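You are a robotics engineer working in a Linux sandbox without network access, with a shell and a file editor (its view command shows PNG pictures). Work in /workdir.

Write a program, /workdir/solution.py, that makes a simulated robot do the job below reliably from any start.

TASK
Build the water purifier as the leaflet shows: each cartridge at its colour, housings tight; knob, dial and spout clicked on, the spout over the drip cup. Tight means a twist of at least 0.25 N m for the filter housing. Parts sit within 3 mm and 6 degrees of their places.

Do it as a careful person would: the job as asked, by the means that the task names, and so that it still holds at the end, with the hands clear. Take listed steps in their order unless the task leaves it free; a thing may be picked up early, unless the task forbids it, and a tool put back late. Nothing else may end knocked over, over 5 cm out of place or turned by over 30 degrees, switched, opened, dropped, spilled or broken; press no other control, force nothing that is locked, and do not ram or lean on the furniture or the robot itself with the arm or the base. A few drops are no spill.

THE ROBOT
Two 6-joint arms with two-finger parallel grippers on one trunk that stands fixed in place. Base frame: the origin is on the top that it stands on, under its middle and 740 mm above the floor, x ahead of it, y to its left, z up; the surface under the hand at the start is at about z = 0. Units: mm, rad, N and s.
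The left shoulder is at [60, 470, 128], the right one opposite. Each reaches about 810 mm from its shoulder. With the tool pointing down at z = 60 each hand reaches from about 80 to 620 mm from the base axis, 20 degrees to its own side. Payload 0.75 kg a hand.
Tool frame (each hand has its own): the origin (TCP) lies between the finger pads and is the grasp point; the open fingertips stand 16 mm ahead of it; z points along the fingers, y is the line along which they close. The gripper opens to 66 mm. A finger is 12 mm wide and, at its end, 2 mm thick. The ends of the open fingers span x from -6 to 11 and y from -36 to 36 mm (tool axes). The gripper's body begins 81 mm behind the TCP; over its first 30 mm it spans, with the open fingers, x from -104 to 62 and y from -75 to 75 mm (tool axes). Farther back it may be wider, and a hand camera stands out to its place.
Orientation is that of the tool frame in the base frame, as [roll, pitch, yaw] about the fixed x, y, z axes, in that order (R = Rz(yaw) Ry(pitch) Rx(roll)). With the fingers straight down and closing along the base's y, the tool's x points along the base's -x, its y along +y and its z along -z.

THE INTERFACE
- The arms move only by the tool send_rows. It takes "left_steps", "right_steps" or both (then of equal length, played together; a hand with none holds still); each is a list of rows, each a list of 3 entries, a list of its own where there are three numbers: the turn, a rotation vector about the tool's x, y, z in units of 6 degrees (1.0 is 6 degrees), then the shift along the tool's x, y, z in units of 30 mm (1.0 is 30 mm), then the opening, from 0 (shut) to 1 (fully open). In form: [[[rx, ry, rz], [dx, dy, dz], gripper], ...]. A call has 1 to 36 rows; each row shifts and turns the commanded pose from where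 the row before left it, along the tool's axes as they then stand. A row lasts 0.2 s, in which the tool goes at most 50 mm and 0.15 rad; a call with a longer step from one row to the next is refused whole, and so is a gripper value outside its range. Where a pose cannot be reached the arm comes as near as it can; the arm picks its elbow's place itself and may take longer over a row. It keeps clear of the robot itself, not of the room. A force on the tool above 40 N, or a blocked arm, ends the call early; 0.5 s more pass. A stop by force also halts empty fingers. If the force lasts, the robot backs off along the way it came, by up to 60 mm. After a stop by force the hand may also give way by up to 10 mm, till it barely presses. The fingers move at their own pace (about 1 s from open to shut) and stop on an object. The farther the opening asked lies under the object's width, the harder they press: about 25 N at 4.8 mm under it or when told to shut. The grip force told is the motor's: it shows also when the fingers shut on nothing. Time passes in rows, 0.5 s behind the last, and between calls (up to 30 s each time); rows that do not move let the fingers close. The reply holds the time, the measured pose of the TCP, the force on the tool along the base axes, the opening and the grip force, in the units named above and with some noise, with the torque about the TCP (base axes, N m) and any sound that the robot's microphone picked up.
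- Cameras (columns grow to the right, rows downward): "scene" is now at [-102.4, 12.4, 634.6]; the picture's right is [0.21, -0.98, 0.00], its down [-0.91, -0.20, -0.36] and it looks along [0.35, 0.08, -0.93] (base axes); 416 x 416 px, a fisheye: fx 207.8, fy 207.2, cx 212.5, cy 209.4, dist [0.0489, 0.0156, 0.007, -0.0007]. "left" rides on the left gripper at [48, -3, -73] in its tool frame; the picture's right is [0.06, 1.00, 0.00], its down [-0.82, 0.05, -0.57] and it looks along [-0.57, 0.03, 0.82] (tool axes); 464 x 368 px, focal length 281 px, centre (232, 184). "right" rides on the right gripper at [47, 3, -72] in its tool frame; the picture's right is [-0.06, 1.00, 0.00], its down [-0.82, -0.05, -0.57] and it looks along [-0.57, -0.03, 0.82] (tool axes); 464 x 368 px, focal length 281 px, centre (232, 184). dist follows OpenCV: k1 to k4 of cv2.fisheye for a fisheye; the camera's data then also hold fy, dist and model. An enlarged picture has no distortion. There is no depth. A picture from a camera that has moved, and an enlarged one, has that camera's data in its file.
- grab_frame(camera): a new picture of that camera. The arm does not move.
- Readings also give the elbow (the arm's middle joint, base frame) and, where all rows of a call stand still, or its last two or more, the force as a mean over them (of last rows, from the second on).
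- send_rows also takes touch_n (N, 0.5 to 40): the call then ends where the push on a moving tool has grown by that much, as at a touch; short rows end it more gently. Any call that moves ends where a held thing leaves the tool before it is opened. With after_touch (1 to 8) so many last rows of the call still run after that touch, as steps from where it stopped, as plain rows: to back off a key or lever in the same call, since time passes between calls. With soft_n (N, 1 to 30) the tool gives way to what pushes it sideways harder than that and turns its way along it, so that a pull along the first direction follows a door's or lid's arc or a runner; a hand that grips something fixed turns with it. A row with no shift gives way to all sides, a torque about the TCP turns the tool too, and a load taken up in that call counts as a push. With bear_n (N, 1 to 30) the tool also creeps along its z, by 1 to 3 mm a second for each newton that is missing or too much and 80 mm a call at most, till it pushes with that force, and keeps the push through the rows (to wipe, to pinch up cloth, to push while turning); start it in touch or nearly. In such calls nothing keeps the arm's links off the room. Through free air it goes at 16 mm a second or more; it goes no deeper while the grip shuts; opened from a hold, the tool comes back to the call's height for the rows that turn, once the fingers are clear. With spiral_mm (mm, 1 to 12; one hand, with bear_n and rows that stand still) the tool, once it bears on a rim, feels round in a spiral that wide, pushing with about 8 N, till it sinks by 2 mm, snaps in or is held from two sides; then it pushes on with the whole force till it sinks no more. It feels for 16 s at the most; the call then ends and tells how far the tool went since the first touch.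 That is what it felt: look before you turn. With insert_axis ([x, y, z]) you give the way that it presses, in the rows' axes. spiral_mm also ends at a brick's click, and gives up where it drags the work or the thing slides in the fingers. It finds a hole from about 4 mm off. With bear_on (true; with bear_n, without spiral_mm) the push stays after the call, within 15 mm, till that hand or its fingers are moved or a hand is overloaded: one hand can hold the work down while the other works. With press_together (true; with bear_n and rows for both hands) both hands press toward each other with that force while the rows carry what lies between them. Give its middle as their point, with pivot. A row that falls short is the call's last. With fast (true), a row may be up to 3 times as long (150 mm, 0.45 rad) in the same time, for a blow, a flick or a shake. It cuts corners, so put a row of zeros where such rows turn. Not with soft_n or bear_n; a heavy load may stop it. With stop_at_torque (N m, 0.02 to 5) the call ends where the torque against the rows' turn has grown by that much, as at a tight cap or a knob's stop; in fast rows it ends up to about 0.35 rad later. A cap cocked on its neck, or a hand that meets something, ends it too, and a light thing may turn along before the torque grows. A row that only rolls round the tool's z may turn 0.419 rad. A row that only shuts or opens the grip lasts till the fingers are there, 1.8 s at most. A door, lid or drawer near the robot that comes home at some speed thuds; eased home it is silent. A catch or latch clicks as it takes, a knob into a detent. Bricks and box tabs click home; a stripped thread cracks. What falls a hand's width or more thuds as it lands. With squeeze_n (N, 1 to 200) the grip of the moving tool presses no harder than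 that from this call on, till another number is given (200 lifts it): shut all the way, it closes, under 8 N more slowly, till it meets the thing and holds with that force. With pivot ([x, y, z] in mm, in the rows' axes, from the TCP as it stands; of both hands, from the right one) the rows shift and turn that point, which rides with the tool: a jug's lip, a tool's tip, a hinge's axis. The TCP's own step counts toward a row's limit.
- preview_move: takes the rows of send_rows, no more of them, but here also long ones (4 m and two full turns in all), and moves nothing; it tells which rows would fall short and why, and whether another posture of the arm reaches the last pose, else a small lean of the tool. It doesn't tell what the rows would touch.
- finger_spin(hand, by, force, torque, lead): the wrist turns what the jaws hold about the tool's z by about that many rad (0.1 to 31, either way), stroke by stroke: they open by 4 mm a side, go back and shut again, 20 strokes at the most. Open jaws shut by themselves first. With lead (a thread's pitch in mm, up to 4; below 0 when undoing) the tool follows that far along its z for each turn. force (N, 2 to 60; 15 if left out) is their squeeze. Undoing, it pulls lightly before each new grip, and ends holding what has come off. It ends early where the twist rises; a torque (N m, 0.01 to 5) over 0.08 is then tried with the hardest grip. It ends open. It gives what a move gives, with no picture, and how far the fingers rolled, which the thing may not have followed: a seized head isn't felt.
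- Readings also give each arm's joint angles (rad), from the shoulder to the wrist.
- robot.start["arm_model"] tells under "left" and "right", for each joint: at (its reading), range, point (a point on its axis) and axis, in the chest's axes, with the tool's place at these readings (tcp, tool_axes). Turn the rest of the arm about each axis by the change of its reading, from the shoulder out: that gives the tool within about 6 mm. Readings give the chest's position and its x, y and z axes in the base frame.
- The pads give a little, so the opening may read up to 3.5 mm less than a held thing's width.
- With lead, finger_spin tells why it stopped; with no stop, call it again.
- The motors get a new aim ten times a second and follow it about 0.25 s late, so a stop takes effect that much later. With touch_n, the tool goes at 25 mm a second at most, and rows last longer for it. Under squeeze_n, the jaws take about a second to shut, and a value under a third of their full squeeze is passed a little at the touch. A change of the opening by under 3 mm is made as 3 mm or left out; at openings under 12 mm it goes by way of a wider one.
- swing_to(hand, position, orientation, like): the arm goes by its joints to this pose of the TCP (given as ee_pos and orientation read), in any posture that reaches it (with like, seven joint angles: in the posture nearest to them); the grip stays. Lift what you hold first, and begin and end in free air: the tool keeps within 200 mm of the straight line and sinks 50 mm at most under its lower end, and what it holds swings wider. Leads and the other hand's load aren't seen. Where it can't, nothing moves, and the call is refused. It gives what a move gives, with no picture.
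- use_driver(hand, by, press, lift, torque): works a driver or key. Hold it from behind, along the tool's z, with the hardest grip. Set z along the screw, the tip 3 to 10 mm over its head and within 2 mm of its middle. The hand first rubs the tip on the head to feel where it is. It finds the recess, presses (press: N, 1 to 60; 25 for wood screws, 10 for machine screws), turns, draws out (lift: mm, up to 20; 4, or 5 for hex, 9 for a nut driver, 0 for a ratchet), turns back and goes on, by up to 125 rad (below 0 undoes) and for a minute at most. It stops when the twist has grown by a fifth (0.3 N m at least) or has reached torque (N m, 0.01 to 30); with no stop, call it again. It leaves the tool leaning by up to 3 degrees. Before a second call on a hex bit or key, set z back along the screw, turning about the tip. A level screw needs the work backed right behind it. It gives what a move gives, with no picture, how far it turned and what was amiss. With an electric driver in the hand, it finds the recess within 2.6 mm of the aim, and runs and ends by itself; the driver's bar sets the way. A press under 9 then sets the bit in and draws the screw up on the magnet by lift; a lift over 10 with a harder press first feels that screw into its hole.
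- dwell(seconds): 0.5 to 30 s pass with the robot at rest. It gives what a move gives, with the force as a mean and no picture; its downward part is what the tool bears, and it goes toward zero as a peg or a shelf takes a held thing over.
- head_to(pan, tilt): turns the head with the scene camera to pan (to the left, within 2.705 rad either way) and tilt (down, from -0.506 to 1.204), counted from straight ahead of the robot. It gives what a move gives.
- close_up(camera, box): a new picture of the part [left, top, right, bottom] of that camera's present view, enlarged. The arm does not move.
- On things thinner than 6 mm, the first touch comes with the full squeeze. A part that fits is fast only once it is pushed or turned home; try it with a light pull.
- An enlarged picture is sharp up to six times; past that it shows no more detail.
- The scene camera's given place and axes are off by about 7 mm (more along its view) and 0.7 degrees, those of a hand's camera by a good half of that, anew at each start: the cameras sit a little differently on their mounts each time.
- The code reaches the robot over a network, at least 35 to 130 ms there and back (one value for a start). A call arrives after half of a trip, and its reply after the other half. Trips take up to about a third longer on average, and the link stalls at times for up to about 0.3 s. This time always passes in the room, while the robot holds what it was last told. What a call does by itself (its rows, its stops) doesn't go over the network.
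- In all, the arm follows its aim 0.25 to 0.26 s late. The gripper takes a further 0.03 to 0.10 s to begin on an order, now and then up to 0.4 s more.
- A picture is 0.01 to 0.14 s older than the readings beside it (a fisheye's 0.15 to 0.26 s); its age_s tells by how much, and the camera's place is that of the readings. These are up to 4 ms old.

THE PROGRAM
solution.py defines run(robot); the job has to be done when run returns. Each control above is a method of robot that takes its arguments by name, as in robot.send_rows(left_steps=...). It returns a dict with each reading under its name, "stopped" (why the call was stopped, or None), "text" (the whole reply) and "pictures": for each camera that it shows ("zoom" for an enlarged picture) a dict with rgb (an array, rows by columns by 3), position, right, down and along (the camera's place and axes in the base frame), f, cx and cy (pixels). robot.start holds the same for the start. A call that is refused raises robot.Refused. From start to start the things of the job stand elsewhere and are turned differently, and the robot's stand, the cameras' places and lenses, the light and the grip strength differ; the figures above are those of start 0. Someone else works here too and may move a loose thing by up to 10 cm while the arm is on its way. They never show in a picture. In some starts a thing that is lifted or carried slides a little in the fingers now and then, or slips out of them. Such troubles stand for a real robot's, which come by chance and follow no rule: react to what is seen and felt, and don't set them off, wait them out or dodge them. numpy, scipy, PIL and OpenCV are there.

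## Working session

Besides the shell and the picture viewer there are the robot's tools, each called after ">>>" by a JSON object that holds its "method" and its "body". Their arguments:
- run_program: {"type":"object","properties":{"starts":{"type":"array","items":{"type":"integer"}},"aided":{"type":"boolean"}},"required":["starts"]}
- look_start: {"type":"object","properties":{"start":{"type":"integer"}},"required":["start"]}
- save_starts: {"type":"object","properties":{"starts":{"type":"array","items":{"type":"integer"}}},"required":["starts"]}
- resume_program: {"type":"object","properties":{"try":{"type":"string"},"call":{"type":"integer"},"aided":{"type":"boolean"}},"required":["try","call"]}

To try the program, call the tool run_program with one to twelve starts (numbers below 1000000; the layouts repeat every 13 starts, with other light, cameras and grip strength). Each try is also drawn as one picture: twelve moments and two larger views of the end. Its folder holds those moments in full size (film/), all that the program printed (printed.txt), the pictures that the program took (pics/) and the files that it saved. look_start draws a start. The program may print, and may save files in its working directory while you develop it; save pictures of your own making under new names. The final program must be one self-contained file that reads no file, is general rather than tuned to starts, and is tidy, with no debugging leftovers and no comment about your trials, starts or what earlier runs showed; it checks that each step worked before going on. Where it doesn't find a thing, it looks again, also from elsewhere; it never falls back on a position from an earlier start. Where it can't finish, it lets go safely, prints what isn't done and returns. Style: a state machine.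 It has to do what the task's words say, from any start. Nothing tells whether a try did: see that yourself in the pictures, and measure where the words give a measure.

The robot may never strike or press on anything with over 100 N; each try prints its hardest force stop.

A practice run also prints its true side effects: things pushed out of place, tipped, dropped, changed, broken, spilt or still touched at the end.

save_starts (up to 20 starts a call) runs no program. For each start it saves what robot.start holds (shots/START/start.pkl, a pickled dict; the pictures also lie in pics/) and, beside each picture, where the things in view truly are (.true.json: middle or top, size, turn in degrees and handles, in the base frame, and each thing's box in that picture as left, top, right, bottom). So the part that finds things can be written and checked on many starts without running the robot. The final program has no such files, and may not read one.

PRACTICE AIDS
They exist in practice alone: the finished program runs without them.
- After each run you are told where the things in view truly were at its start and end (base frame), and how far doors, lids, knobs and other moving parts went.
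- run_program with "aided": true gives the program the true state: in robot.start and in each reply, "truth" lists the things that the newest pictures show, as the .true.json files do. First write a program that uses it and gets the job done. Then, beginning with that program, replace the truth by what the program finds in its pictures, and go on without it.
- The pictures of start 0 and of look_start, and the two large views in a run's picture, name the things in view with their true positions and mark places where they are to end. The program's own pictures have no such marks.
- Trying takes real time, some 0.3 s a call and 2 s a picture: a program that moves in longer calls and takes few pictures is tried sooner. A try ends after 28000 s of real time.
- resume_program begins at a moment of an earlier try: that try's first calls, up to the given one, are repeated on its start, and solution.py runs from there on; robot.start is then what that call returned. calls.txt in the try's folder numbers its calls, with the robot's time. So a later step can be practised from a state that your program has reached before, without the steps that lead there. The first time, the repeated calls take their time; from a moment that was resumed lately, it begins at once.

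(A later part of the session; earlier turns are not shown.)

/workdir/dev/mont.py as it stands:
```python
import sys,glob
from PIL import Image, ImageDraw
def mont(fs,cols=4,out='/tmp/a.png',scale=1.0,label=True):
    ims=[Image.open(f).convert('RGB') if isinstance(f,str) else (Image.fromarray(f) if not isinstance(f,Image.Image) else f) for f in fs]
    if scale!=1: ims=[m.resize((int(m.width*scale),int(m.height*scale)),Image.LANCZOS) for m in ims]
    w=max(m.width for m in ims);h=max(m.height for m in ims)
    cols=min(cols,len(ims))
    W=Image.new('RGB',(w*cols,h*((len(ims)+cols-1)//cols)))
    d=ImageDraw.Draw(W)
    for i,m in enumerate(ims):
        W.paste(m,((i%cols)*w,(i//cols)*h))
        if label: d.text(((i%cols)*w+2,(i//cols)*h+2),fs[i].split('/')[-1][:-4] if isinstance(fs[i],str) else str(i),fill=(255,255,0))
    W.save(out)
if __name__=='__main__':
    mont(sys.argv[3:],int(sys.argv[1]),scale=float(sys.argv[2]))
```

```bash
cd /workdir/dev; cat src/40_arm.py
```

```text
# -------------------------------------------------------------------- arms

UPPER_ARM, ELBOW_BEND = np.hypot(300, 59.55), np.arctan2(59.55, 300)
FOREARM, HAND = 300.0, 199.7
FULL_OPENING = 66.0
WAIST_LIMIT = 1.37  # about here the shoulder meets the trunk
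TOOL_IN_LINK = np.array([[0.0, 0, 1], [0, 1, 0], [-1, 0, 0]])
POINTING_DOWN = np.diag([-1.0, 1, -1])
PINCH = np.array([3.0, 0.0, 16.0])  # the middle between the fingertips, in the tool's frame
TIP_POINTS, FINGER_POINTS = 24, 84  # so many of the hand's points lie on the fingertips and on the fingers
# By how much (rad) each joint stays behind its aim.
SAG, SAG_PER_MM = np.array([0, 4, -10, 0, 0, 0]) / 1000, np.array([0, -5e-5, 0, 0, 0, 0])
FRICTION = np.array([4.6, 10, 7, 3, 3, 4]) / 1000
STIFFNESS = np.array([43, 265, 227, 78, 37, 10.4]) * 1000  # of the joints, in N mm / rad


class Trouble(Exception):
    """A step did not work; the state machine decides what to try next."""


def tool_axes(bearing, lean):
    """Fingers level with each other, pointing down and leaning toward the bearing."""
    return turn(2, bearing) @ turn(1, -np.asarray(lean, float)) @ POINTING_DOWN


def hand_points(opening):
    """Points on the hand's surface in the tool's frame; the fingers come first."""
    fingers = []
    for z, back, front, inner, outer in ((16, -2, 8.5, 0, 2), (6, -6, 11, 0.5, 6.5), (-6, -10, 14, 1, 11),
                                         (-20, -15, 18, 2, 16), (-34, -21, 22, 3, 21), (-48, -26, 27, 3, 24),
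                                         (-64, -22, 22, 3, 24)):
        fingers += [(x, side * (opening / 2 + y), z) for side in (-1, 1) for x in (back, (back + front) / 2, front)
                    for y in (inner, outer)]
    bar = grid((-21, 1, 23), np.linspace(-75, 75, 9), (-72, -102))
    camera = grid((26, 42, 62), (-9, 9), (-71, -92))
    block = [(x, y, z) for x, z in ((-36, -80), (-62, -103), (-78, -96), (-95, -89), (-113, -118), (-72, -137))
             for y in (-22, 0, 22)]
    wrist = [(33 * np.cos(a), 33 * np.sin(a), z) for z in (-125, -160, -195, -225) for a in np.arange(6) * 60 * DEG]
    return np.concatenate([fingers, bar, camera, block, wrist])


class Arm:
    """One arm with its camera. Joints and poses are the true ones unless named as read or aimed."""

    def __init__(self, rig, side):
        self.rig, self.side = rig, side
        start = rig.reading
        model = start["arm_model"][side]
        self.sign = np.sign(model["axis"][0][2])
        self.shoulder = self.told_shoulder = np.add(model["point"][1], start["chest position"])
        self.limits = np.delete(model["range"], 2, 0)
        self.limits[0] = np.clip(self.limits[0], -2.0, WAIST_LIMIT)
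        self.offsets = np.zeros(6)
        picture = start["pictures"][side]
        self.told_mount = inverse(self.read_pose) @ camera_pose(picture)
        self.mount = self.told_mount
        self.focal = picture["f"]
        self.size = np.array(picture["rgb"].shape[1::-1])
        self.jaw = 1.0
        self.aim = self.read_joints
        self.aim_known = False
        self.drift, self.friction = np.zeros(6), FRICTION

    # kinematics

    def links(self, q):
        """The elbow, the wrist and the tool's pose."""
        q = np.moveaxis(np.asarray(q, float), -1, 0)
        waist = turn(2, self.sign * q[0])
        elbow = self.shoulder + (waist @ turn(1, q[1] + ELBOW_BEND))[..., 2] * UPPER_ARM
        forearm = waist @ turn(1, q[1] + q[2] - np.pi / 2)
        wrist = elbow + forearm[..., 0] * FOREARM
        hand = forearm @ turn(0, self.sign * q[3]) @ turn(1, q[4]) @ turn(0, self.sign * q[5])
        return elbow, wrist, pose_of(hand @ TOOL_IN_LINK, wrist + hand[..., 0] * HAND)

    def forward(self, q):
        return self.links(q)[2]

    def told(self, q):
        """The tool's pose as the robot reckons it from read joints."""
        return shifted(self.forward(q), self.told_shoulder - self.shoulder)

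    def solve(self, pose):
        """Joints for tool poses, and how much room (rad) they leave to every limit; below 0: out of reach."""
        d = pose[..., :3, 3] - pose[..., :3, 2] * HAND - self.shoulder
        reach = np.linalg.norm(d, axis=-1)
        waist = np.arctan2(d[..., 1], d[..., 0])
        raised = np.arccos(np.clip((UPPER_ARM ** 2 + reach ** 2 - FOREARM ** 2) / (2 * UPPER_ARM * reach), -1, 1))
        bent = np.arccos(np.clip((reach ** 2 - UPPER_ARM ** 2 - FOREARM ** 2) / (2 * UPPER_ARM * FOREARM), -1, 1))
        shoulder = np.arctan2(np.hypot(d[..., 0], d[..., 1]), d[..., 2]) - raised - ELBOW_BEND
        elbow = bent + ELBOW_BEND
        forearm = turn(2, waist) @ turn(1, shoulder + elbow - np.pi / 2)
        m = np.swapaxes(forearm, -1, -2) @ pose[..., :3, :3] @ TOOL_IN_LINK.T
        q = np.stack([self.sign * waist, shoulder, elbow, self.sign * np.arctan2(m[..., 1, 0], -m[..., 2, 0]),
                      np.arccos(np.clip(m[..., 0, 0], -1, 1)), self.sign * np.arctan2(m[..., 0, 1], m[..., 0, 2])], -1)
        read = q - self.offsets
        room = np.minimum(read - self.limits[:, 0], self.limits[:, 1] - read).min(-1) - 0.04
        return q, np.min([room, bent - 0.2, np.minimum(q, read)[..., 4] - 0.2, 2.4 - np.abs(q[..., 3])], 0)

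    def joint_step(self, q, pose, target):
        """The small change of joints that moves the tool from the pose to the target."""
        scale = np.array([150, 150, 150, 1, 1, 1])
        here = self.forward(q)
        slopes = np.stack([step_between(here, t) for t in self.forward(q + 1e-5 * np.eye(6))], 1) * 1e5
        slopes *= scale[:, None]
        return np.linalg.solve(slopes.T @ slopes + 100 * np.eye(6), slopes.T @ (step_between(pose, target) * scale))

    def levers(self, q, point):
        """How far a point of the tool moves with each joint (3 x 6, mm / rad)."""
        return ((self.forward(q + 1e-5 * np.eye(6)) - self.forward(q))[:, :3] @ np.r_[point, 1]).T * 1e5

    def pushing(self, pose, force):
        """The joints to aim at for the fingertips to push with a force, if something holds them at the pose."""
        q = self.solve(pose)[0]
        return q + force @ self.levers(q, PINCH) / STIFFNESS

    def outline(self):
        """Sets of points whose hulls hold the arm."""
        elbow, wrist, tool = self.links(self.joints)
        cube = grid(*[(-42, 42)] * 3)
        hand = Fingers(self.opening).hulls() + [hand_points(self.opening)[FINGER_POINTS:]]
        return [np.vstack([self.shoulder + cube, elbow + cube]), np.vstack([elbow + cube, wrist + cube])] + [
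            carry(tool, points) for points in hand]

    def solids(self):
        elbow, wrist, tool = self.links(self.joints)
        side = self.opening / 2
        hand = [box((-113, -75, -137), (62, 75, -70)), box((-27, -side - 50, -70), (27, side + 50, -25)),
                box((-15, -side - 16, -25), (18, side + 16, 16)), cylinder(42, -HAND - 40, -100)]
        return [rod(self.shoulder, elbow, 48), rod(elbow, wrist, 42)] + [solid.placed(tool) for solid in hand]

    # readings

    def reads(self, name):
        return self.rig.reading[f"{self.side}_{name}"]

    @property
    def read_pose(self):
        return pose_of(Rotation.from_euler("xyz", self.reads("orientation")).as_matrix(), self.reads("ee_pos"))

    @property
    def read_joints(self):
        q = np.delete(self.reads("joint angles"), 2)
        return q + self.joint_step(q, self.told(q), self.read_pose)

    @property
    def joints(self):
        return self.read_joints + self.offsets

    @property
    def pose(self):
        return self.forward(self.joints)

    @property
    def opening(self):
        return self.reads("grip_width")

    # motion

    def lag(self, q, way):
        """How far the aim must lead joints that move in the given ways, against weight and friction."""
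        lever = np.linalg.norm(self.links(q)[1][:2] - self.shoulder[:2])
        return SAG + lever * SAG_PER_MM + self.friction * way + self.drift

    def send(self, rows, **options):
        """Plays rows. Returns why they were stopped, or None."""
        self.rig.take(self.rig.robot.send_rows(**{f"{self.side}_steps": rows}, **options))
        reply = self.rig.reading
        return reply["stopped"] or ("out of reach" if "out of reach" in reply["text"] else None)

    def rest(self):
        """Aims the joints afresh at where they stand, after a call that left the aim unknown."""
        self.aim = self.read_joints
        aim = self.aim + self.lag(self.aim, 0)
        pose = self.told(aim)
        try:
            self.rig.take(self.rig.robot.swing_to(
                hand=self.side, position=pose[:3, 3].tolist(), like=np.insert(aim, 2, 0).tolist(),
                orientation=Rotation.from_matrix(pose[:3, :3]).as_euler("xyz").tolist()))
            self.aim, self.aim_known = aim, True
        except self.rig.robot.Refused:
            self.aim_known = False

    def press(self, pushes, done=lambda: False):
        """Pushes on what holds the hand up with one force after another, till it is done, and eases off again.
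        Where the force is well over the joints' friction, the readings keep it straight."""
        trim = np.zeros(3)
        for push in pushes:
            stopped = self.follow([self.pushing(self.pose, push + trim)] * 4, free=False, relax=False)
            say('   bearing', push, self.reads('contact_force'), self.pose[:3, 3], self.rig.sounds)  #dev
            if stopped or done():
                break
            trim = np.clip(trim + 0.6 * (push + self.reads("contact_force")) * (push[2] < -12), -12, 12)
        self.ease()

    @property
    def outward(self):
        return unit((self.pose[:3, 3] - self.shoulder) * (1, 1, 0))

    def ease(self):
        self.follow([self.joints] * 2, free=False)

    def follow(self, path, free=True, relax=True, **options):
        """Plays a path of joints, one row each, and takes the aim's lead back at its end if it is to relax.
        A move through free air also tells how the aim has drifted. Returns why it was stopped, or None."""
        start = last = self.read_joints
        way, aims = np.zeros(6), [self.aim]
        for i, q in enumerate(np.asarray(path) - self.offsets):
            moves = np.abs(q - last) > 7e-4
            way, last = np.where(moves, np.sign(q - last), way), np.where(moves, q, last)
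            self.drift = self.drift * (0.87 if i else 1)
            aims.append(last + self.lag(last, way))
        if relax:
            aims += [aims[-1]] * 2 + [last + self.lag(last, 0)]
        rows = []
        poses = self.forward(aims)
        for before, after in zip(poses, poses[1:]):
            step = step_between(np.eye(4), inverse(before) @ after)
            parts = int(max(np.linalg.norm(step[:3]) / 0.145, np.linalg.norm(step[3:]) / 48)) + 1
            for i in range(parts):
                shift = rotation(-step[:3] * i / parts) @ step[3:] / parts
                rows.append([(step[:3] / parts / (6 * DEG)).tolist(), (shift / 30).tolist(), self.jaw])
        for some in np.array_split(np.arange(len(rows)), -(-len(rows) // 36)):
            stopped = self.send([rows[i] for i in some], **options)
            if stopped:
                self.rest()
                return stopped
        self.aim = aims[-1]
        note(self, last, way)  #dev
        if free:
            now = self.read_joints
            went = np.where(way != 0, way, np.sign(now - start) * (np.abs(now - start) > 0.0015))
            miss = np.clip(last - now + self.friction * (way - went) / 2, -0.012, 0.012)
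            self.drift = self.drift + 0.7 * miss * np.abs(went)
            self.friction = np.clip(self.friction + 0.04 * miss * way, 0.6 * FRICTION, 1.4 * FRICTION)
        return None

    def line(self, target, speed):
        """Joints along the straight way to a tool pose, a row's travel apart."""
        start = self.pose
        step = step_between(start, target)
        count = int(max(np.linalg.norm(step[3:]) / (speed * 0.2), np.linalg.norm(step[:3]) / 0.08)) + 1
        path, room = self.solve(nudged(start, np.arange(1, count + 1)[:, None] / count * step))
        if room.min() < -0.17 or np.abs(np.diff([self.joints, *path], axis=0)).max() > 0.8:
            raise Trouble("a straight move leaves the arm's reach")
        return path

    def glide(self, target, speed=80, **options):
        stopped = self.follow(self.line(target, speed), **options)
        if stopped:
            raise Trouble(f"the {self.side} arm was stopped: {stopped}")

    def settle(self, target, within, point=PINCH, upright=1.0, tries=8):
        """Works against the joints' friction till a point of the tool is where the target has it.
        upright tells how much a miss in height counts."""
        for attempt in range(tries + 1):
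            q = self.joints
            miss = carry(target, point) - carry(self.pose, point)
            blocked = np.abs(self.drift).max() > 0.024
            askew = np.linalg.norm(step_between(self.pose, target)[:3]) > 0.015
            if np.linalg.norm(miss * (1, 1, upright)) < within and not askew or attempt == tries or blocked:
                return np.linalg.norm(miss)
            step = self.joint_step(q, self.pose, target)
            if not askew:
                slopes = self.levers(q, point).T[:3]
                step = np.r_[np.linalg.solve(slopes @ slopes.T + 400 * np.eye(3), slopes @ miss), 0, 0, 0]
                step[np.abs(step) < 8e-4] = 0
            stopped = self.follow([q + step], relax=False)
            if stopped:
                raise Trouble(f"the {self.side} arm was stopped: {stopped}")

    def travel(self, corners):
        """Runs through a list of joints, easing in and out."""
        corners = np.array(corners)
        dense = np.concatenate([np.linspace(a, b, 25, endpoint=False) for a, b in zip(corners, corners[1:])]
                               + [corners[-1:]])
        poses = self.forward(dense)
        shift = np.linalg.norm(np.diff(poses[:, :3, 3], axis=0), axis=1) / 42
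        spin = Rotation.from_matrix(np.swapaxes(poses[:-1, :3, :3], 1, 2) @ poses[1:, :3, :3]).magnitude() / 0.13
        clock = np.r_[0, np.cumsum(np.max([shift, spin, np.abs(np.diff(dense, axis=0)).max(1) / 0.17], 0))]
        pace = np.ones(int(clock[-1]) + 3)
        pace[[0, -1]], pace[[1, -2]] = 0.3, np.minimum(pace[[1, -2]], 0.7)
        ticks = np.cumsum(pace) / pace.sum() * clock[-1]
        stopped = self.follow(np.stack([np.interp(ticks, clock, joint) for joint in dense.T], 1))
        if stopped:
            raise Trouble(f"the {self.side} arm was stopped: {stopped}")

    def set_jaw(self, opening, squeeze=200):
        self.jaw = float(np.clip(opening / FULL_OPENING, 0, 1))
        self.send([[[0, 0, 0], [0, 0, 0], self.jaw]], squeeze_n=squeeze)

    # pictures

    def look(self, around=None, zoom=1.0):
        """A picture of the hand camera with the fingers masked; enlarged around a point if asked."""
        if around is None or zoom <= 1:
            picture = self.rig.robot.grab_frame(camera=self.side)["pictures"][self.side]
        else:
            c = carry(inverse(self.pose @ self.mount), around)
            half = self.size / 2 / zoom
            middle = np.clip(self.size / 2 + self.focal * c[:2] / max(c[2], 1), half, self.size - half)
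            window = np.round(np.r_[middle - half, middle + half]).astype(int).tolist()
            picture = self.rig.robot.close_up(camera=self.side, box=window)["pictures"]["zoom"]
        read = camera_pose(picture) @ inverse(self.told_mount)
        self.rig.take({f"{self.side}_ee_pos": read[:3, 3],
                       f"{self.side}_orientation": Rotation.from_matrix(read[:3, :3]).as_euler("xyz")})
        pose = self.pose
        view = View(picture["rgb"], picture["f"], (picture["cx"], picture["cy"]), pose @ self.mount)
        for hull in Fingers(self.opening).hulls():
            view.cover(carry(pose, hull), 3 + view.f / 140)
        return view

    def close_look(self, middle, size):
        """A wide picture, and an enlarged one of a thing unless it fills the wide one."""
        zoom = min(0.95 * np.linalg.norm(middle - carry(self.pose, self.mount[:3, 3])) / size, 4)
        return [self.look()] + ([self.look(middle, zoom)] if zoom > 1.3 else [])


def camera_pose(picture):
    axes = np.stack([picture["right"], picture["down"], picture["along"]], 1)
    return pose_of(Rotation.from_matrix(axes).as_matrix(), picture["position"])


class Rig:
    """The robot and its newest readings."""

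    def __init__(self, robot):
        self.robot = robot
        self.reading = dict(robot.start)
        self.sounds = []
        self.arms = [Arm(self, side) for side in ("left", "right")]

    def take(self, reply):
        self.reading.update(reply)
        for line in reply.get("text", "").splitlines():
            if line.startswith("heard:"):
                self.sounds += line[6:].replace(",", " ").split()
```

```bash
cd /workdir/dev; cat src/55_bench.py; cat src/50_planning.py
```

```text
# ------------------------------------------------------------------- bench

SPIN_STEP = 7.5 * DEG  # between the tool's poses along a screwing stroke
PITCH = 4.0
LOOSE = 62.0  # the opening at which the fingers go back round a housing
DETOUR = 0.4  # the merit that a stop on the way costs


def alike(shape, pose):
    """The poses that look the same and do as well as this one."""
    if shape in (RING, CARTRIDGE):
        return [pose, pose @ flipped(shape)][:1 if pose[2, 2] > 0.9 else 2]
    return [pose]


def turned(poses, step):
    """The poses turned round the origin in steps of so many degrees."""
    return (pose_of(turn(2, np.arange(0, 360, step) * DEG))[:, None] @ poses).reshape(-1, 4, 4)


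def lying(shape):
    """The ways in which a shape lies on its side on a level top, with its middle over the origin."""
    if shape is SPOUT:
        axes, height = np.array([swing(unit(np.array([-0.05, side, -0.065])), UP) for side in (-1, 1)]), 8.5
    else:
        axes, height = turn(1, np.pi / 2)[None], shape.radius - 0.5
    return pose_of(axes, UP * height - axes @ shape.centre)


def straightened(pose):
    """The pose of a spout that has been set upright on its peg; leaning as it rests, it would wedge."""
    return pose_of(swing(pose[:3, 2], UP) @ pose[:3, :3], pose[:3, 3] + UP)


@dataclass
class Move:
    """One carrying of a part: the hand, the tool's poses at both ends, and where the part goes."""
    arm: Arm
    take: np.ndarray
    put: np.ndarray
    merit: float
    goal: np.ndarray = None
    final: bool = False
    tamps: int = 0


@dataclass
class Stroke:
    """The tool's poses round a housing, the angle along them at which the hand comes and goes, and from where."""
    tools: np.ndarray
    door: float
    outside: np.ndarray


class Bench:
    """What is known of the table and of the things on it."""

    def __init__(self, arms, base):
        self.arms, self.base = arms, base
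        self.parts = leaflet_steps()
        self.stands = {}  # the poses of the rings' board and of the spout's block
        self.fixtures = [box((-150, -50, 0), (25, 50, 700)), cylinder(62, 0, 20)]
        self.fixtures += [cylinder(118, 0, 20, arm.told_shoulder[:2]) for arm in arms]
        self.fixtures += [cylinder(70, 0, 160, arm.told_shoulder[:2]) for arm in arms]

    def solids(self, *without):
        solids = [solid.placed(pose) for shape, pose in [(BASE, self.base), *self.stands.items()]
                  for solid in shape.solids]
        return solids + self.fixtures + [solid for part in self.parts
                                         if part.pose is not None and part not in without for solid in part.solids]

    def built(self):
        """The solids of the parts that are on their seats."""
        return [solid for part in self.parts if part.home for solid in part.solids]

    def floor(self, spots, margin=0.0):
        """The height of the top on which a thing would lie at each of the spots."""
        heights = np.zeros(len(spots))
        for shape, pose, height in ((RING_BOARD, self.stands.get(RING_BOARD), RIBS), (BASE, self.base, DECK)):
            if pose is not None:
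                heights[(np.abs((spots - pose[:2, 3]) @ pose[:2, :2]) - margin < shape.half).all(1)] = height
        return heights

    def move_base(self, base):
        for part in self.parts:
            if part.home:
                part.pose = base @ inverse(self.base) @ part.pose
        self.base = base

    def entry(self, part, pose):
        """How far a part at this pose has to rise to come off what it sits on."""
        foot = pose[:3, 3] + UP * min(pose[2, 2], 0) * part.kind.shape.height
        seats = [(self.base @ other.seat)[:3, 3] - foot for other in self.parts if other.kind is part.kind]
        heights = [seat[2] + part.kind.entry for seat in seats if np.linalg.norm(seat[:2]) < 12]
        if part.kind is SWAN_NECK and pose[2, 2] > 0.9:
            heights.append(PEG_TOP - pose[2, 3])
        return max(heights + [0.0])

    def supply(self, part):
        """The loose parts whose places are known and that would do for this one; those on the base go first."""
        loose = [other for other in self.twins(part) if other.pose is not None]
        return [other for other in loose if self.floor(other.pose[None, :2, 3], 25) == DECK] or loose

    def twins(self, part):
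        """The parts like this one that are not on their seats."""
        return [other for other in self.parts if other.is_like(part) and not other.home]

    def quality(self, arm, part, pose, tools, letting_go=False):
        """How well a hand at each of the tool poses can take a part from a pose, or leave it there."""
        kind, entry = part.kind, self.entry(part, pose)
        rise = max(entry + HOVER, LIFT)
        quality = stance_quality(arm, tools, rise, spread_for(kind, letting_go), self.solids(part),
                                 None if letting_go else kind.width)
        if kind is SWAN_NECK and entry and not letting_go:
            tools = straightened(pose) @ inverse(pose) @ tools
            quality[arm.solve(np.array([tools, shifted(tools, rise * UP)]))[1].min(0) < 0] = -np.inf
        return quality

    def stances(self, arm, part, pose, grasps, letting_go):
        """For each grasp of a part at a pose: the best tool pose and its quality."""
        entry, spins = self.entry(part, pose), np.eye(4)[None]
        if part.kind.shape.round:
            spins = pose_of(turn(2, np.arctan2(pose[2, 1], pose[2, 0]) + np.arange(0, 360, 6) * DEG))
        ways = [grasps]
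        if part.kind.wall and entry and letting_go:
            ways += [hooked(grasps, HOOK_TILTS[1]), shifted(hooked(grasps, HOOK_TILTS[0]), 14 * UP)]
        tools = pose @ spins @ np.array(ways)[:, :, None]
        quality = self.quality(arm, part, pose, tools.reshape(-1, 4, 4), letting_go).reshape(tools.shape[:3]).min(0)
        for tried in () if letting_go else part.tried:
            quality -= 0.6 * (np.linalg.norm((tools[0] - tried)[..., :3, :] * (30, 30, 30, 1), axis=(-2, -1)) < 20)
        return tools[0, np.arange(len(grasps)), quality.argmax(1)], quality.max(1)

    def options(self, part, pose, grasps, letting_go=False):
        return [self.stances(arm, part, pose, grasps, letting_go) for arm in self.arms]

    def best_move(self, takes, puts, costs):
        moves = []
        for arm, (take, a), (put, b) in zip(self.arms, takes, puts):
            merit = np.minimum(a, b) + 0.2 * np.maximum(a, b) - costs
            i = merit.argmax()
            moves.append(Move(arm, take[i], put[i], merit[i]))
        return max(moves, key=lambda move: move.merit)

    def free_spots(self, part, radius, count):
        """Places on the table with room for so wide a thing."""
        spots = grid(np.arange(190, 520, 20.0), np.arange(-460, 461, 20.0), [0])
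        room = clearance(spots[:, None] + np.outer((5, 60), UP), self.solids(part), 110) - radius
        chosen = []
        for i in np.argsort(np.abs(spots[:, 1]) / 8 - room):
            if room[i] > 22 and all(np.linalg.norm(spots[i] - other) > 75 for other in chosen):
                chosen.append(spots[i])
        return chosen[:count]

    def stops(self, part, awkward):
        """Where a part can wait for a change of hand or of grasp; on its side, too, if things are awkward.
        The spout cannot stand, but it can swivel loosely on its stub."""
        shape = part.kind.shape
        if shape is SPOUT:
            stops = [self.base @ part.seat @ pose_of(turn(2, angle * DEG), 3 * UP) for angle in range(-45, 226, 15)]
        else:
            stops = [pose_of(place=spot) for spot in self.free_spots(part, shape.radius, 14)]
        if awkward and shape is not RING:
            stops += [shifted(way, spot) for spot in self.free_spots(part, shape.size / 2, 8 if shape.round else 5)
                      for way in turned(lying(shape), 45 if shape.round else 60)]
        return stops

    def best_way(self, part, awkward):
        """The first move of the best way to a part's seat: the way's merit, the move, and which twin it takes
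        from what pose. A part goes straight there if a hand can do that well."""
        kind, seat = part.kind, self.base @ part.seat
        grasps, costs, push_costs = grasps_of(kind, awkward)
        sources = [(other, pose, self.options(other, pose, grasps))
                   for other in self.supply(part) for pose in alike(kind.shape, other.pose)]
        puts = [[(tools, quality - push_costs)
                 for tools, quality in self.options(part, shifted(seat, UP * kind.drop), grasps, True)]]
        goals, onward = [seat], np.array([np.inf])
        if max(self.best_move(takes, puts[0], costs).merit for _, _, takes in sources) < 0.8:
            goals += self.stops(part, awkward)
            puts += [self.options(part, stop, grasps) for stop in goals[1:]]
            merits = np.array([[self.best_move(a, b, costs).merit for b in puts] for a in puts[1:]])
            onward = np.r_[np.inf, np.full(len(merits), -np.inf)]
            for _ in range(3 * bool(len(merits))):
                onward[1:] = (np.minimum(merits, onward) - DETOUR * (np.arange(len(goals)) > 0)).max(1)
        ways = []
        for (other, pose, takes), (i, there) in product(sources, enumerate(puts)):
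            move = self.best_move(takes, there, costs)
            move.goal, move.final = goals[i], i == 0
            merit = min(move.merit, onward[i]) - DETOUR * (i > 0)
            ways.append((merit + 0.01 * move.merit + 0.01 * min(onward[i], 3), move, other, pose))
        return max(ways, key=lambda way: way[0])

    def plan(self, part):
        """The next carrying of a part, or None if there is no way."""
        way = self.best_way(part, False)
        if way[0] < -1:
            way = max(way, self.best_way(part, True), key=lambda way: way[0])
        merit, move, other, pose = way
        if merit == -np.inf:
            return None
        part.swap(other)
        part.pose = pose
        return move

    def adapt(self, move, part, grip):
        """Fits the end of a move to how the part sits in the fingers. Returns whether that can be done."""
        pose = shifted(move.goal, UP * part.kind.drop * move.final)
        (put,), (move.merit,) = self.stances(move.arm, part, pose, inverse(grip)[None], letting_go=True)
        if move.merit > -np.inf:
            move.put = put
        return move.merit > -CRAMPED / 2 or angle_between(move.put[:3, :3] @ grip[:3, 2], pose[:3, 2]) < 5 * DEG

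    def plan_rest(self, part, arm, grip):
        """A way to set down a part that a hand holds, upright if it can."""
        moves = [Move(arm, arm.pose, arm.pose, 0.0, stop) for stop in self.stops(part, True)]
        moves = [move for move in moves if self.adapt(move, part, grip) and move.merit > -np.inf]
        if not moves:
            raise Trouble(f"there is no place to set the {part.name} down")
        return max(moves, key=lambda move: move.merit + 2.5 * move.goal[2, 2]
                   - np.linalg.norm(move.put[:3, 3] - arm.pose[:3, 3]) / 500)

    def plan_stroke(self, part):
        """The hand and the stroke that turn a housing farthest, as upright as they can."""
        seat = self.base @ part.seat
        solids = self.solids(part)
        top = seat[:3, 3] + UP * (BOWL.drop + HOUSING.height)
        bearings = -np.arange(0, 4 * np.pi, SPIN_STEP)
        points = hand_points(LOOSE)
        ways = []
        for lean, depth in grid(np.array([0, 4, -4, 8, -8, 13, -13, 20, -20]) * DEG, (14, 26, 38, 50, 60)):
            tools = pose_of(tool_axes(bearings, lean), top - depth * UP)
            for arm in self.arms:
                q, room = arm.solve(tools)
                able = (room > 0) & (np.abs(q[:, 5] - arm.offsets[5]) < 2.9)
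                if not able.any():
                    continue
                able &= arm_clearance(arm, arm.solve(shifted(tools, -BOWL.drop * UP))[0], points, solids) > 5
                able &= clearance(spread_over(tools, points[FINGER_POINTS:]),
                                  [cylinder(27, 0, top[2], top[:2])]) > 7
                joined = able[:-1] & able[1:] & (np.abs(np.diff(q, axis=0)).max(1) < 0.4)
                for first in np.flatnonzero(able[:len(tools) // 2]):
                    count = np.argmin(np.r_[joined[first:first + 36], False])
                    merit = np.log(count + 0.01) - 5 * abs(lean) - depth / 80 + min(room[first], 0.2)
                    ways.append((merit, arm, tools[first:first + count + 1]))
        for _, arm, tools in sorted(ways, key=lambda way: -way[0]):
            stroke = len(tools) >= 5 and plan_door(arm, tools, top, solids)
            if stroke:
                return arm, stroke
        raise Trouble(f"no hand can turn the {part.name}")


def plan_door(arm, tools, top, solids):
    """A stroke with the best straight way between one of its poses and the air over the housing, or None."""
    sideways = np.cross(unit((top - arm.shoulder) * (1, 1, 0)), UP)
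    leans, index = grid(np.arange(0, 33, 8) * DEG, np.arange(len(tools))).T
    inside = tools[index.astype(int)]
    axes = rotation(leans[:, None] * sideways) @ inside[:, :3, :3]
    outside = pose_of(axes, top + 14 * UP - axes @ PINCH)
    ways = np.array([nudged(a, np.linspace(0, 1, 7)[:, None] * step_between(a, b)) for a, b in zip(inside, outside)])
    q, room = arm.solve(ways)
    points = hand_points(FULL_OPENING)
    gap = np.minimum(clearance(spread_over(ways, points), [cylinder(26, 0, top[2] - 1, top[:2])]),
                     arm_clearance(arm, q, points, solids)).min(1)
    able = (room.min(1) > 0) & (gap > 4.5) & (np.ptp(q, axis=1).max(1) < 1.0)
    best = np.argmax(np.where(able, np.minimum(room[:, -1], 0.25) * 8 + gap / 2 - leans - index / 100, -np.inf))
    return Stroke(tools, index[best] * SPIN_STEP, outside[best]) if able[best] else None


# ---------------------------------------------------------------- planning

BACK_OFF = 60.0  # along the fingers, before a grasp and after a release
HOVER = 10.0  # under a part that waits over its place
LIFT = 25.0  # off the table
HOOK_TILTS = 13 * DEG, 7 * DEG  # of a ring, as it is dipped over its head and as it is let go
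CRAMPED = 4.0  # what a stance loses if the hand barely clears what is around
FOLDED = 140.0  # nearer than this to its shoulder's axis, a hand may meet its own arm


def clearance(points, solids, limit=26.0):
    """The least distance of each set of points (..., n, 3) from the solids, up to the limit."""
    flat = points.reshape(-1, 3)
    least = np.full(len(flat), float(limit))
    x, y, z = np.ascontiguousarray(flat.T, np.float32)
    for solid in solids:
        reach = np.abs(solid.pose[:3, :3]) @ np.r_[solid.half[:1], solid.half[-2:]] + limit
        low, high = np.float32([solid.pose[:3, 3] - reach, solid.pose[:3, 3] + reach])
        near = np.flatnonzero((z < high[2]) & (x > low[0]) & (x < high[0]) & (y > low[1]) & (y < high[1]))
        if len(near):
            least[near] = np.minimum(least[near], solid.distance(flat[near]))
    return least.reshape(points.shape[:-1]).min(-1)


def surface_points(shape, around=10):
    """Points over the outside of a shape's cylinders."""
    points = []
    for solid in shape.solids:
        radius, half = solid.half
        rings = grid(np.arange(around) * 2 * np.pi / around, np.linspace(-half, half, 2 + int(half / 10)))
        points.append(carry(solid.pose, np.c_[radius * np.cos(rings[:, 0]), radius * np.sin(rings[:, 0]), rings[:, 1]]))
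    return np.concatenate(points)


def spread_over(poses, points):
    return points @ np.swapaxes(poses[..., :3, :3], -1, -2) + poses[..., None, :3, 3]


def arm_clearance(arm, q, points, solids, limit=26.0):
    """Room of the hand's points and of the arm's links from the solids and the table."""
    elbow, wrist, tool = arm.links(q)
    hand = spread_over(tool, points)
    links = elbow[..., None, :] + np.linspace(0, 1, 8)[:, None] * (wrist - elbow)[..., None, :]
    return np.min([clearance(hand, solids, limit), hand[..., 2].min(-1), clearance(links, solids, limit + 38) - 38], 0)


def plan_path(arm, goal, points, solids, margin=35.0):
    """Corners of a way through joint space that keeps a margin, except near its own ends."""
    start = arm.joints
    ends = np.array([start, goal])
    end_room = arm_clearance(arm, ends, points, solids, margin + 5)
    end_points = spread_over(arm.forward(ends), points[::12])
    random = np.random.default_rng(0)

    def is_free(a, b):
        q = np.linspace(a, b, 3 + int(np.abs(b - a) @ (45, 45, 30, 16, 16, 9)))
        spots = spread_over(arm.forward(q), points[::12])
        gone = np.linalg.norm(spots[:, None] - end_points, axis=-1).max(-1)
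        needed = np.minimum(margin, (end_room - 3 + 0.25 * np.maximum(gone - 20, 0)).min(1))
        return np.all(arm_clearance(arm, q, points, solids, margin + 5) >= needed)

    def raised(q, up, back):
        pose = arm.forward(q)
        inward = unit((arm.shoulder - pose[:3, 3]) * (1, 1, 0))
        lifted, room = arm.solve(shifted(pose, up * UP + back * inward))
        return lifted if room > 0 and np.abs(lifted - q).max() < 1.2 else q - np.array([0, up / 520, 0, 0, 0, 0])

    if is_free(start, goal):
        return [start, goal]
    lifts = [(0, 0), (50, 0), (100, 0), (100, 50), (160, 0), (170, 70), (240, 50), (300, 100)]
    exits = [[(up, q) for up, back in lifts for q in [raised(end, up, back)] if not up or is_free(end, q)]
             for end in ends]
    for _, a, b in sorted(((i + j, a, b) for i, a in exits[0] for j, b in exits[1]), key=lambda way: way[0]):
        if is_free(a, b):
            return [start, a, b, goal]
    trees = [[[end, q] for _, q in found] for end, found in zip(ends, exits)]
    for attempt in range(500):
        grown, other = trees[attempt % 2], trees[1 - attempt % 2]
        branch = grown[random.integers(len(grown))]
        q = branch[-1] + random.normal((0, -0.1, 0, 0, 0, 0), (0.15, 0.15, 0.2, 0.2, 0.25, 0.4))
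        if arm.solve(arm.forward(q))[1] < 0 or q[4] < 0.2 or not is_free(branch[-1], q):
            continue
        grown.append(branch + [q])
        for far in sorted(other, key=lambda way: way[-1][1])[:2]:
            if is_free(q, far[-1]):
                way = grown[-1] + far[::-1]
                return way[::-1] if attempt % 2 else way
    if margin > 12:
        return plan_path(arm, goal, points, solids, margin / 2)
    raise Trouble("no free way for the arm")


def spread_for(kind, letting_go=False):
    """The opening with which the fingers come to a part or leave it."""
    return min(kind.width + (10 if kind.wall or letting_go else 20), FULL_OPENING)


def pinches(kind, hold):
    """Tool poses in a part's own frame for one way to take it, and their leans."""
    slim = hold.past == 0
    leans = np.array([0, 8, 16, 24, 31, 37, 43, 48] + ([] if slim else [56, 65, 75, 85, 95])) * DEG
    bearings, leans, aside, rolls = grid(np.arange(hold.sides) * 2 * np.pi / hold.sides, np.r_[leans, -leans[1:]],
                                         np.unique([-kind.wall, kind.wall]), span(0.41 * bool(hold.out), 0.2)).T
    axes = turn(0, rolls) @ tool_axes(bearings, leans)
    pads = PINCH - hold.past * UP + slim * 2.75 * np.sign(leans)[:, None] * X_AXIS + aside[:, None] * Y_AXIS
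    heights = hold.height + slim * 2.5 * np.abs(np.sin(leans))
    return pose_of(axes, heights[:, None] * UP + hold.out * X_AXIS - (axes @ pads[..., None])[..., 0]), np.abs(leans)


def flipped(shape):
    """The step that turns a round shape end over end where it stands."""
    return pose_of(turn(0, np.pi), UP * shape.height)


@cache
def grasps_of(kind, awkward=False):
    """The tool poses in a part's own frame that keep the hand clear of the part, what each costs, and what more
    it costs to push with it. Where it lies awkwardly, a round part may also be taken across or by its other end."""
    found, solids = [], kind.shape.solids
    for hold in kind.holds:
        grasps, leans = pinches(kind, hold)
        fits = clearance(spread_over(grasps, hand_points(kind.width)[FINGER_POINTS:]), solids) > 8
        if kind is SWAN_NECK:
            for distance in np.arange(0, BACK_OFF, 8):
                fits &= clearance(spread_over(backed(grasps, distance), hand_points(spread_for(kind))), solids) > 6
            flat = np.abs(grasps[:, 0, 1]) < 0.01
            for opening in (kind.width, kind.width + 12):
                fits &= flat | (clearance(spread_over(grasps, hand_points(opening)), solids[2:]) > 8)
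        costs = hold.cost + (3.0 if kind.wall else 0.6) * leans[fits]
        found.append((grasps[fits], costs, np.full(len(costs), hold.out / 50)))
    if awkward and kind.shape.round and not kind.wall:
        grasps, leans = pinches(kind, Hold(kind.shape.height / 2, 4))
        across = grasps[leans > 50 * DEG]
        grasps = np.concatenate([across, flipped(kind.shape) @ np.concatenate([across, found[-1][0]])])
        grasps = grasps[clearance(spread_over(grasps, hand_points(kind.width)), solids) > -0.7]
        found.append((grasps, np.ones(len(grasps)), np.ones(len(grasps))))
    return [np.concatenate(column) for column in zip(*found)]


def backed(tool, distance=BACK_OFF):
    return shifted(tool, -distance * tool[..., :3, 2])


def stance_quality(arm, tools, rise, opening, solids, shut=None):
    """How well the arm can stand at tool poses, come to them along the fingers, shut them so far
    and rise from them: at most 2, and minus infinity if it cannot."""
    if len(tools) > 400:
        return np.concatenate([stance_quality(arm, some, rise, opening, solids, shut)
                               for some in np.array_split(tools, len(tools) // 300 + 1)])
    ways = np.stack([tools, backed(tools), shifted(tools, rise * UP), backed(tools, BACK_OFF / 2),
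                     shifted(tools, rise / 2 * UP)], 1)
    q, room = arm.solve(ways)
    room = room.min(1)
    able = (room > 0) & (np.ptp(q, axis=1).max(1) < 1.0)
    if shut is not None:
        able &= clearance(spread_over(tools, hand_points(shut)[:TIP_POINTS]), solids) > 0
    quality = np.full(len(tools), -np.inf)
    if able.any():
        points = hand_points(opening)
        tips = spread_over(shifted(tools[able], 6 * UP), points[:TIP_POINTS])
        tips = np.minimum(clearance(tips, solids), tips[..., 2].min(-1))
        rest = arm_clearance(arm, q[able], points[TIP_POINTS:], solids).min(1)
        twist = np.abs(q[able, 0, 3]) * 0.15 + np.abs(q[able, 0, 5]) * 0.05 + np.abs(tools[able, 2, 1])
        least = np.minimum(tips + 1, rest)
        cramped = np.select([least > 5, least > -1], [0, CRAMPED + 0.3 * (5 - least)], np.inf)
        folded = np.linalg.norm((spread_over(ways[able, :3], points[FINGER_POINTS:]) - arm.shoulder)[..., :2], axis=-1)
        cramped += np.clip((FOLDED - folded.min((1, 2))) / 10, 0, 3)
        quality[able] = np.minimum(room[able] / 0.3, 1) ** 0.5 + np.minimum(rest / 25, 1) - twist - cramped
    return quality


def hooked(grasps, tilt):
    """Grasps of a ring, turned about its held wall so that its free side dips."""
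    wall = (grasps @ np.r_[PINCH, 1])[..., :3] * (1, 1, 0)
    axes = rotation(np.cross(unit(wall), UP) * tilt)
    return pose_of(axes, wall - (axes @ wall[..., None])[..., 0]) @ grasps
```

```bash
cd /workdir; grep -n 'line_up' -B8 -A14 runs/055_start1028/log.txt | cut -c1-260 | head -70; cat dev/t_spy.py | head -150
```

```text
409-grasp err 0.4 opening 9.8 force 27.2 shift [-1.47 -0.12 -1.71]
410--- 152 lift 252 real 130
411--- 154 bring 256 real 133
412--- 155 align 261 real 136
413-base found 0.68 vis 0.04 [-0.    0.06 -0.08 -1.79 -1.06 -0.52] sd [0.37 0.48 0.63]
414-base found 0.79 vis 0.60 [-0.14  0.14  0.16  0.76  1.55 -0.4 ] sd [0.39 0.29 0.28]
415-   seek 0.40 0.27 0.52 0.53 0.55 0.50 0.54 0.54 0.55 0.50 0.51 0.43
416-grip 0.51/0.55 vis 0.72 [ 0.08 -4.5  -2.29  4.15 -1.28  3.97] opening 9.8 truth [-4.6 -0.3 -4.7  4.4  1. ] before [-4.8  1.8 -2.   0.4  1. ]
417:-- 160 line_up 274 real 146
418:TROUBLE line_up a straight move leaves the arm's reach
419--- 160 withdraw 274 real 146
420--- 161 retreat 276 real 147
421--- 163 choose 278 real 148
422--- 163 survey 278 real 148
423-head base 0.84 0.94 [-0.08  0.14 -0.05 -0.27  0.1   0.45]
424-   search spout 0.55 0.36 [193.34 166.1   14.07] [ 1.   -0.03 -0.07] 0.37 0.76 w0.28
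425-   search spout 0.55 0.38 [190.39 166.52  14.14] [ 1.   -0.02 -0.06] 0.39 0.77 w0.28
426-   search spout 0.6 0.41 [292.21 130.74  64.56] [ 0.    0.93 -0.36] 0.41 1.00 w0.30
427-   search spout 0.6 0.62 [287.23 120.22  64.58] [ 0.16  0.91 -0.37] 0.62 0.98 w0.47
428-   search spout 0.6 0.68 [284.29 120.51  62.33] [ 0.13  0.93 -0.34] 0.68 0.96 w0.47
429-   search spout 0.6 0.51 [293.48 120.57  64.69] [ 0.04  0.93 -0.36] 0.51 0.98 w0.35
430-   search spout 0.6 0.55 [276.43 115.32  68.56] [ 0.23  0.9  -0.38] 0.55 1.00 w0.37
431-   search spout 0.6 0.48 [281.89 129.99  65.11] [ 0.16  0.91 -0.38] 0.48 1.00 w0.30
432-   search spout 0.6 0.45 [291.88 130.62  64.99] [ 0.07  0.93 -0.36] 0.45 1.00 w0.33
import pickle, time, sys, os, io, traceback
LOG=open('log.txt','w',buffering=1)
TXT=open('texts.txt','w',buffering=1)
SAGF=open('sag.txt','w',buffering=1)
np.set_printoptions(precision=2,suppress=True,linewidth=220)
def say(*a):
    print(*a,file=LOG); print('#',*a,file=TXT)
def note(arm,last,way):
    print(arm.side,arm.jaw,*np.round(np.r_[arm.aim,arm.read_joints,last,way,arm.drift,arm.friction,arm.reads('contact_force')],5),file=SAGF)
class Spy:
    def __init__(s,robot,n=0): s.r=robot; s.n=n; s.start=robot.start; s.Refused=robot.Refused; s.truth=robot.start.get('truth'); s.known={}
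    def __getattr__(s,name):
        fn=getattr(s.r,name)
        def call(**kw):
            try: r=fn(**kw)
            except s.Refused as e:
                say('REFUSED',name,e); raise
            s.n+=1
            if r.get('truth'):
                s.truth=r['truth']
                for t in s.truth:
                    if 'base' in t['name']: s.known['base']=t
            short={k:(len(v) if k.endswith('steps') else np.round(v,2).tolist() if isinstance(v,(list,float)) else v) for k,v in kw.items()}
            text=r['text'] if name not in('grab_frame','close_up') else ''
            keep=[l for l in text.split('\n') if not l.startswith(('left_','right_','chest','head pan','t:'))]
            print(s.n,name,short,r.get('t'),'|'.join(keep),file=TXT)
            if r.get('stopped') or 'heard:' in text or 'out of reach' in text: print('   !',s.n,r.get('stopped'),[l[:150] for l in keep if 'heard' in l or 'out of reach' in l],file=LOG)
            return r
        return call
SPY=[None]
def show(tag,view,items,scale=1.25):
    im=cv2.resize((255*(np.clip(view.rgb,0,255)/255)**.8).astype('u1'),None,fx=scale,fy=scale,interpolation=cv2.INTER_CUBIC)
    for shape,pose in items:
        e=shape.edges(carry(inverse(pose),view.eye)); P=carry(pose,e[:,:3]); u=view.project(P)[0]
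        for a,w,ok in zip(u,e[:,9],view.shows(P)):
            if ok: cv2.circle(im,tuple(((a*scale-.5)*8).astype(int).tolist()),5,(255,0,0) if w>.9 else (0,255,0),-1,cv2.LINE_AA,3)
    cv2.imwrite('v%04d_%s.jpg'%(SPY[0].n,tag),im[...,::-1])
    with open('w%04d_%s.pkl'%(SPY[0].n,tag),'wb') as f: pickle.dump((cv2.imencode('.png',view.rgb.clip(0,255).astype('u1'))[1],view.f,view.centre,view.pose,np.packbits(view.free>.5),SPY[0].truth),f)
def show_bench(scan):
    b=scan.bench
    show('bench',scan.view,[(BASE,b.base)]+list(b.stands.items())+[(p.kind.shape,p.pose) for p in b.parts if p.pose is not None and not p.home],1.0)
    bad=[(p.name,None if p.pose is None else versus(None,p.pose,p,b)) for p in b.parts if not p.home and (p.pose is None or SPY[0].truth and np.linalg.norm(versus(None,p.pose,p,b)[:3])>10)]
    if bad: say('BENCH off',bad)
def _shared():
    d={k:v for k,v in globals().items() if isinstance(v,(Kind,Lathe,SwanNeck,Slab,PurifierBase))}
    d.update({k:globals()[k] for k in 'WHITE PALE GREY BLACK BLUE CLEAR ORANGE WOOD CHROME'.split()}); return d
class _P(pickle.Pickler):
    def persistent_id(s,o):
        if isinstance(o,Spy): return 'robot'
        if isinstance(o,View): return 'view'
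        if isinstance(o,(Kind,Lathe,SwanNeck,Slab,PurifierBase,tuple)):
            for k,v in s.shared.items():
                if v is o: return k
        if isinstance(o,type) and globals().get(o.__name__) is o and o.__module__==Job.__module__: return o.__name__
class _U(pickle.Unpickler):
    def persistent_load(s,k): return SPY[0] if k=='robot' else None if k=='view' else globals()[k]
def save_state(job,state):
    r=job.rig.reading; job.rig.reading={k:v for k,v in r.items() if k not in('pictures','truth')}
    with open('s%04d_%s.pkl'%(SPY[0].n,state),'wb') as f: p=_P(f); p.shared=_shared(); p.dump((job,state,SPY[0].n))
    job.rig.reading=r
def upgrade(job):
    if not hasattr(job,'last_survey'): job.last_survey=None
    for a in job.rig.arms:
        if not hasattr(a,'drift'): a.drift,a.friction=np.zeros(6),FRICTION
def load_state(robot,path):
    SPY[0]=Spy(robot); job,state,n=_U(open(path,'rb')).load(); SPY[0].n=n; job.rig.take(robot.start); upgrade(job); return job,state
def true_pose(t):
    c=np.array(t['centre'],float); yaw=t['yaw']*DEG
    if 'swan' in t['name']:
        R=turn(2,yaw-np.pi/2)@turn(1,t['tilt']*DEG); return pose_of(R,c-R@[31,0,62.5])
    if t['tilt']>45:
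        R=turn(2,yaw)@turn(1,t['tilt']*DEG); return pose_of(R,c-R[:,2]*t['size'][2]/2)
    return pose_of(turn(2,yaw),[*c[:2],t['foot_top_z'][0]])
def true_name(part): return {'spout':'swan-neck spout'}.get(part.name,part.name.rstrip(' 123'))
def versus(job,pose,part=None,bench=None):
    """own estimate of the middle minus the true one (in the calibrated frame), own tilt, true tilt"""
    part=part or job.part; bench=bench or job.bench
    T=[t for t in SPY[0].truth or [] if t['name']==true_name(part)]
    if not T or 'base' not in SPY[0].known: return np.full(5,np.nan)
    fix=bench.base@inverse(true_pose(SPY[0].known['base']))
    mine=carry(pose,[31,0,62.5] if part.kind is SWAN_NECK else part.kind.shape.centre)
    t=min(T,key=lambda t:np.linalg.norm(carry(fix,t['centre'])-mine))
    return np.r_[mine-carry(fix,t['centre']),angle_between(pose[:3,2],UP)/DEG,t['tilt']].round(1)
def truth_of(name):
    T=SPY[0].truth or []; b=SPY[0].known.get('base')
    if not b: return ''
    B=inverse(true_pose(b))
    return ' ; '.join('%s z%s tilt %s yaw %d'%(carry(B,t['centre'])[:2].round(),t['foot_top_z'],t['tilt'],t['yaw']-b['yaw']) for t in T if name==t['name'] and np.all(np.abs(carry(B,t['centre'])[:2])<(170,80)))+' base %s %s'%(b['centre'],b['yaw'])
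def drive(job,state,until=None):
    state=getattr(job,state); t0=time.time()
    while state:
        name=state.__name__
        if name not in('choose','screw','release'): save_state(job,name)
        if until and until(job,name): return
        if os.path.exists('/workdir/dev/STOP'): return
        say('--',SPY[0].n,name,round(job.rig.reading['t']),'real',round(time.time()-t0))
        part=job.part
        try: state=state()
        except (Trouble,SPY[0].Refused) as e:
            say('TROUBLE',name,e); state=job.recover(e)
        except Exception:
            say('CRASH',traceback.format_exc()); raise
        if name in('inspect','leave_housing'): say('TRUTH',part.name,truth_of(true_name(part)))
def run(robot):
    SPY[0]=Spy(robot); job=Job(SPY[0]); k=int(os.getcwd().split('start')[-1])
    if k>=1000: globals()["MOST_TRIES"]=14 if k>=4000 else 7
    if 3000<=k<4000:
        plain=Job.measure_goal
        def off(self):
            plain(self)
            if self.kind is DRIP_GRILLE and self.part.tries<=1: self.bias=shifted(self.bias,2.8*turn(2,k*2.4)[:,0]); say('FORCED',2.8*turn(2,k*2.4)[:,0])
        Job.measure_goal=off
        plain_release=Job.release
        def release(self):
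            if self.kind is DRIP_GRILLE and self.part.tries<=1 and self.entry: self.bias=shifted(self.bias,-2.8*turn(2,k*2.4)[:,0])
            return plain_release(self)
        Job.release=release
    if 4000<=k<6000:
        rnd=np.random.default_rng(k); plain_bring=Job.bring; plain_send=Arm.send; dropped=set(); armed=[False]
        def bring(self):
            armed[0]=self.part.name not in dropped and (k<5000 or rnd.random()<.4); dropped.add(self.part.name)
            try: return plain_bring(self)
            finally: armed[0]=False
        def send(self,rows,**kw):
            if not armed[0] or len(rows)<8: return plain_send(self,rows,**kw)
            armed[0]=False; n=rnd.integers(1,len(rows)-5); jaw=min((self.opening+5)/66,1)
            plain_send(self,rows[:n]+[[a,b,jaw] for a,b,_ in rows[n:n+3]]); plain_send(self,[[[0,0,0],[0,0,0],0.]]); say('FORCED DROP at',self.pose[:3,3]); self.rest()
            return 'the held thing left the tool'
        Job.bring,Arm.send=bring,send
    if 6000<=k<7000:
        plain_bring=Job.bring; plain_plan=Job.plan; stage={}
        def plan(self):
            n=self.part.name
            if self.kind.shape.round and stage.get(n,0) in(0,2):
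                if stage.get(n,0)==2:
                    for lean,roll,d in((0,0,150),(.6,1,200),(.5,-2,170)):
                        if self.aim_camera(self.arm,self.part.pose[:3,3],lean,roll,d): self.sight(self.part.pose,8,[0],.02)
                if stage.get(n,0)==0 or k<6500: self.part.pose=self.part.pose@flipped(self.kind.shape)
                else: self.part.fallen=True
                stage[n]=stage.get(n,0)+1; say('PRETEND',n,stage[n])
            return plain_plan(self)
        def bring(self):
            if stage.get(self.part.name)==1 and self.move.goal[2,2]>.9:
                stage[self.part.name]=2; self.move=self.bench.plan_rest(self.part,self.arm,self.grip)
            return plain_bring(self)
        Job.plan,Job.bring=plan,bring
    if 1000<=k<5000 or 6000<=k<7000:
        drive(job,'orient',lambda job,name:name=='choose')
        for p in job.bench.parts[:13 if k<2000 else 11 if k>=6500 else 9]:
            p.done=True
```

```bash
cd /workdir/dev; cat k2.py | head -30; cat off.py | head -40; cat > q1.py <<'EOF'
from off import *
import glob
d='/workdir/runs/055_start1028'
f=glob.glob(d+'/s0160_line_up.pkl')[0]
EOF
ls /workdir/runs/055_start1028/s015[0-9]* /workdir/runs/055_start1028/s016[0-2]*
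```

```text
from off import *
import glob,pickle,sys
from mont import mont
exec(open('/workdir/dev/k1.py').read().split("COLLARED=")[0].split('from mont import mont')[1])
say0=say
ims=[]; plain=show
def show(tag,view,items):
    if tag=='socket': ims.append(draw(view,items))
def say(*a):
    if not str(a[0]).startswith('   seek'): say0(*a)
for d in sorted(glob.glob('/workdir/runs/%s_start*'%sys.argv[1])):
    ks=sorted(glob.glob(d+'/k*.pkl'))[:int(sys.argv[2])]
    for i in range(0,len(ks)-1,2):
        sp=[s for s in sorted(glob.glob(d+'/s*_line_up.pkl')) if s.split('/')[-1][1:5]<ks[i][-8:-4]][-1]
        job=state(sp); held,stub,_=pickle.load(open(ks[i],'rb'))
        job.grip=inverse(job.arm.pose)@held
        job.stub_looks=lambda:([load(d+'/w%s_%s.pkl'%(k[-8:-4],t)) for t in('wide','stub')] for k in ks[i:i+2])
        print(d[-4:]); job.measure_socket()
mont(ims,7)
"""offline replay of saved states and views: from off import *"""
import glob,os,sys,pickle
os.makedirs('/tmp/offw',exist_ok=True); os.chdir('/tmp/offw')
exec(''.join(open(f).read() for f in sorted(glob.glob('/workdir/dev/src/*.py')))+open('/workdir/dev/t_spy.py').read())
LOG=sys.stdout
class _R:
    start={}; Refused=RuntimeError
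def state(path):
    return load_state(_R(),path)[0]
def saved_view(path):
    png,f,c,pose,free,truth=pickle.load(open(path,'rb')); rgb=cv2.imdecode(png,1)
    SPY[0].truth=truth
    for t in truth or []:
        if 'base' in t['name']: SPY[0].known['base']=t
    return View(rgb,f,c,pose,np.unpackbits(free)[:rgb.shape[0]*rgb.shape[1]].reshape(rgb.shape[:2]).astype(np.float32))
def after(spath,tag):
    d,n=os.path.dirname(spath),int(os.path.basename(spath)[1:5])
    return [f for f in sorted(glob.glob(d+'/w*_%s.pkl'%tag)) if int(os.path.basename(f)[1:5])>n][0]
def quiet():
    globals().update(say=lambda *a:0,show=lambda *a:0)
/workdir/runs/055_start1028/s0152_lift.pkl
/workdir/runs/055_start1028/s0154_bring.pkl
/workdir/runs/055_start1028/s0155_align.pkl
/workdir/runs/055_start1028/s0160_line_up.pkl
/workdir/runs/055_start1028/s0160_withdraw.pkl
/workdir/runs/055_start1028/s0161_retreat.pkl
```

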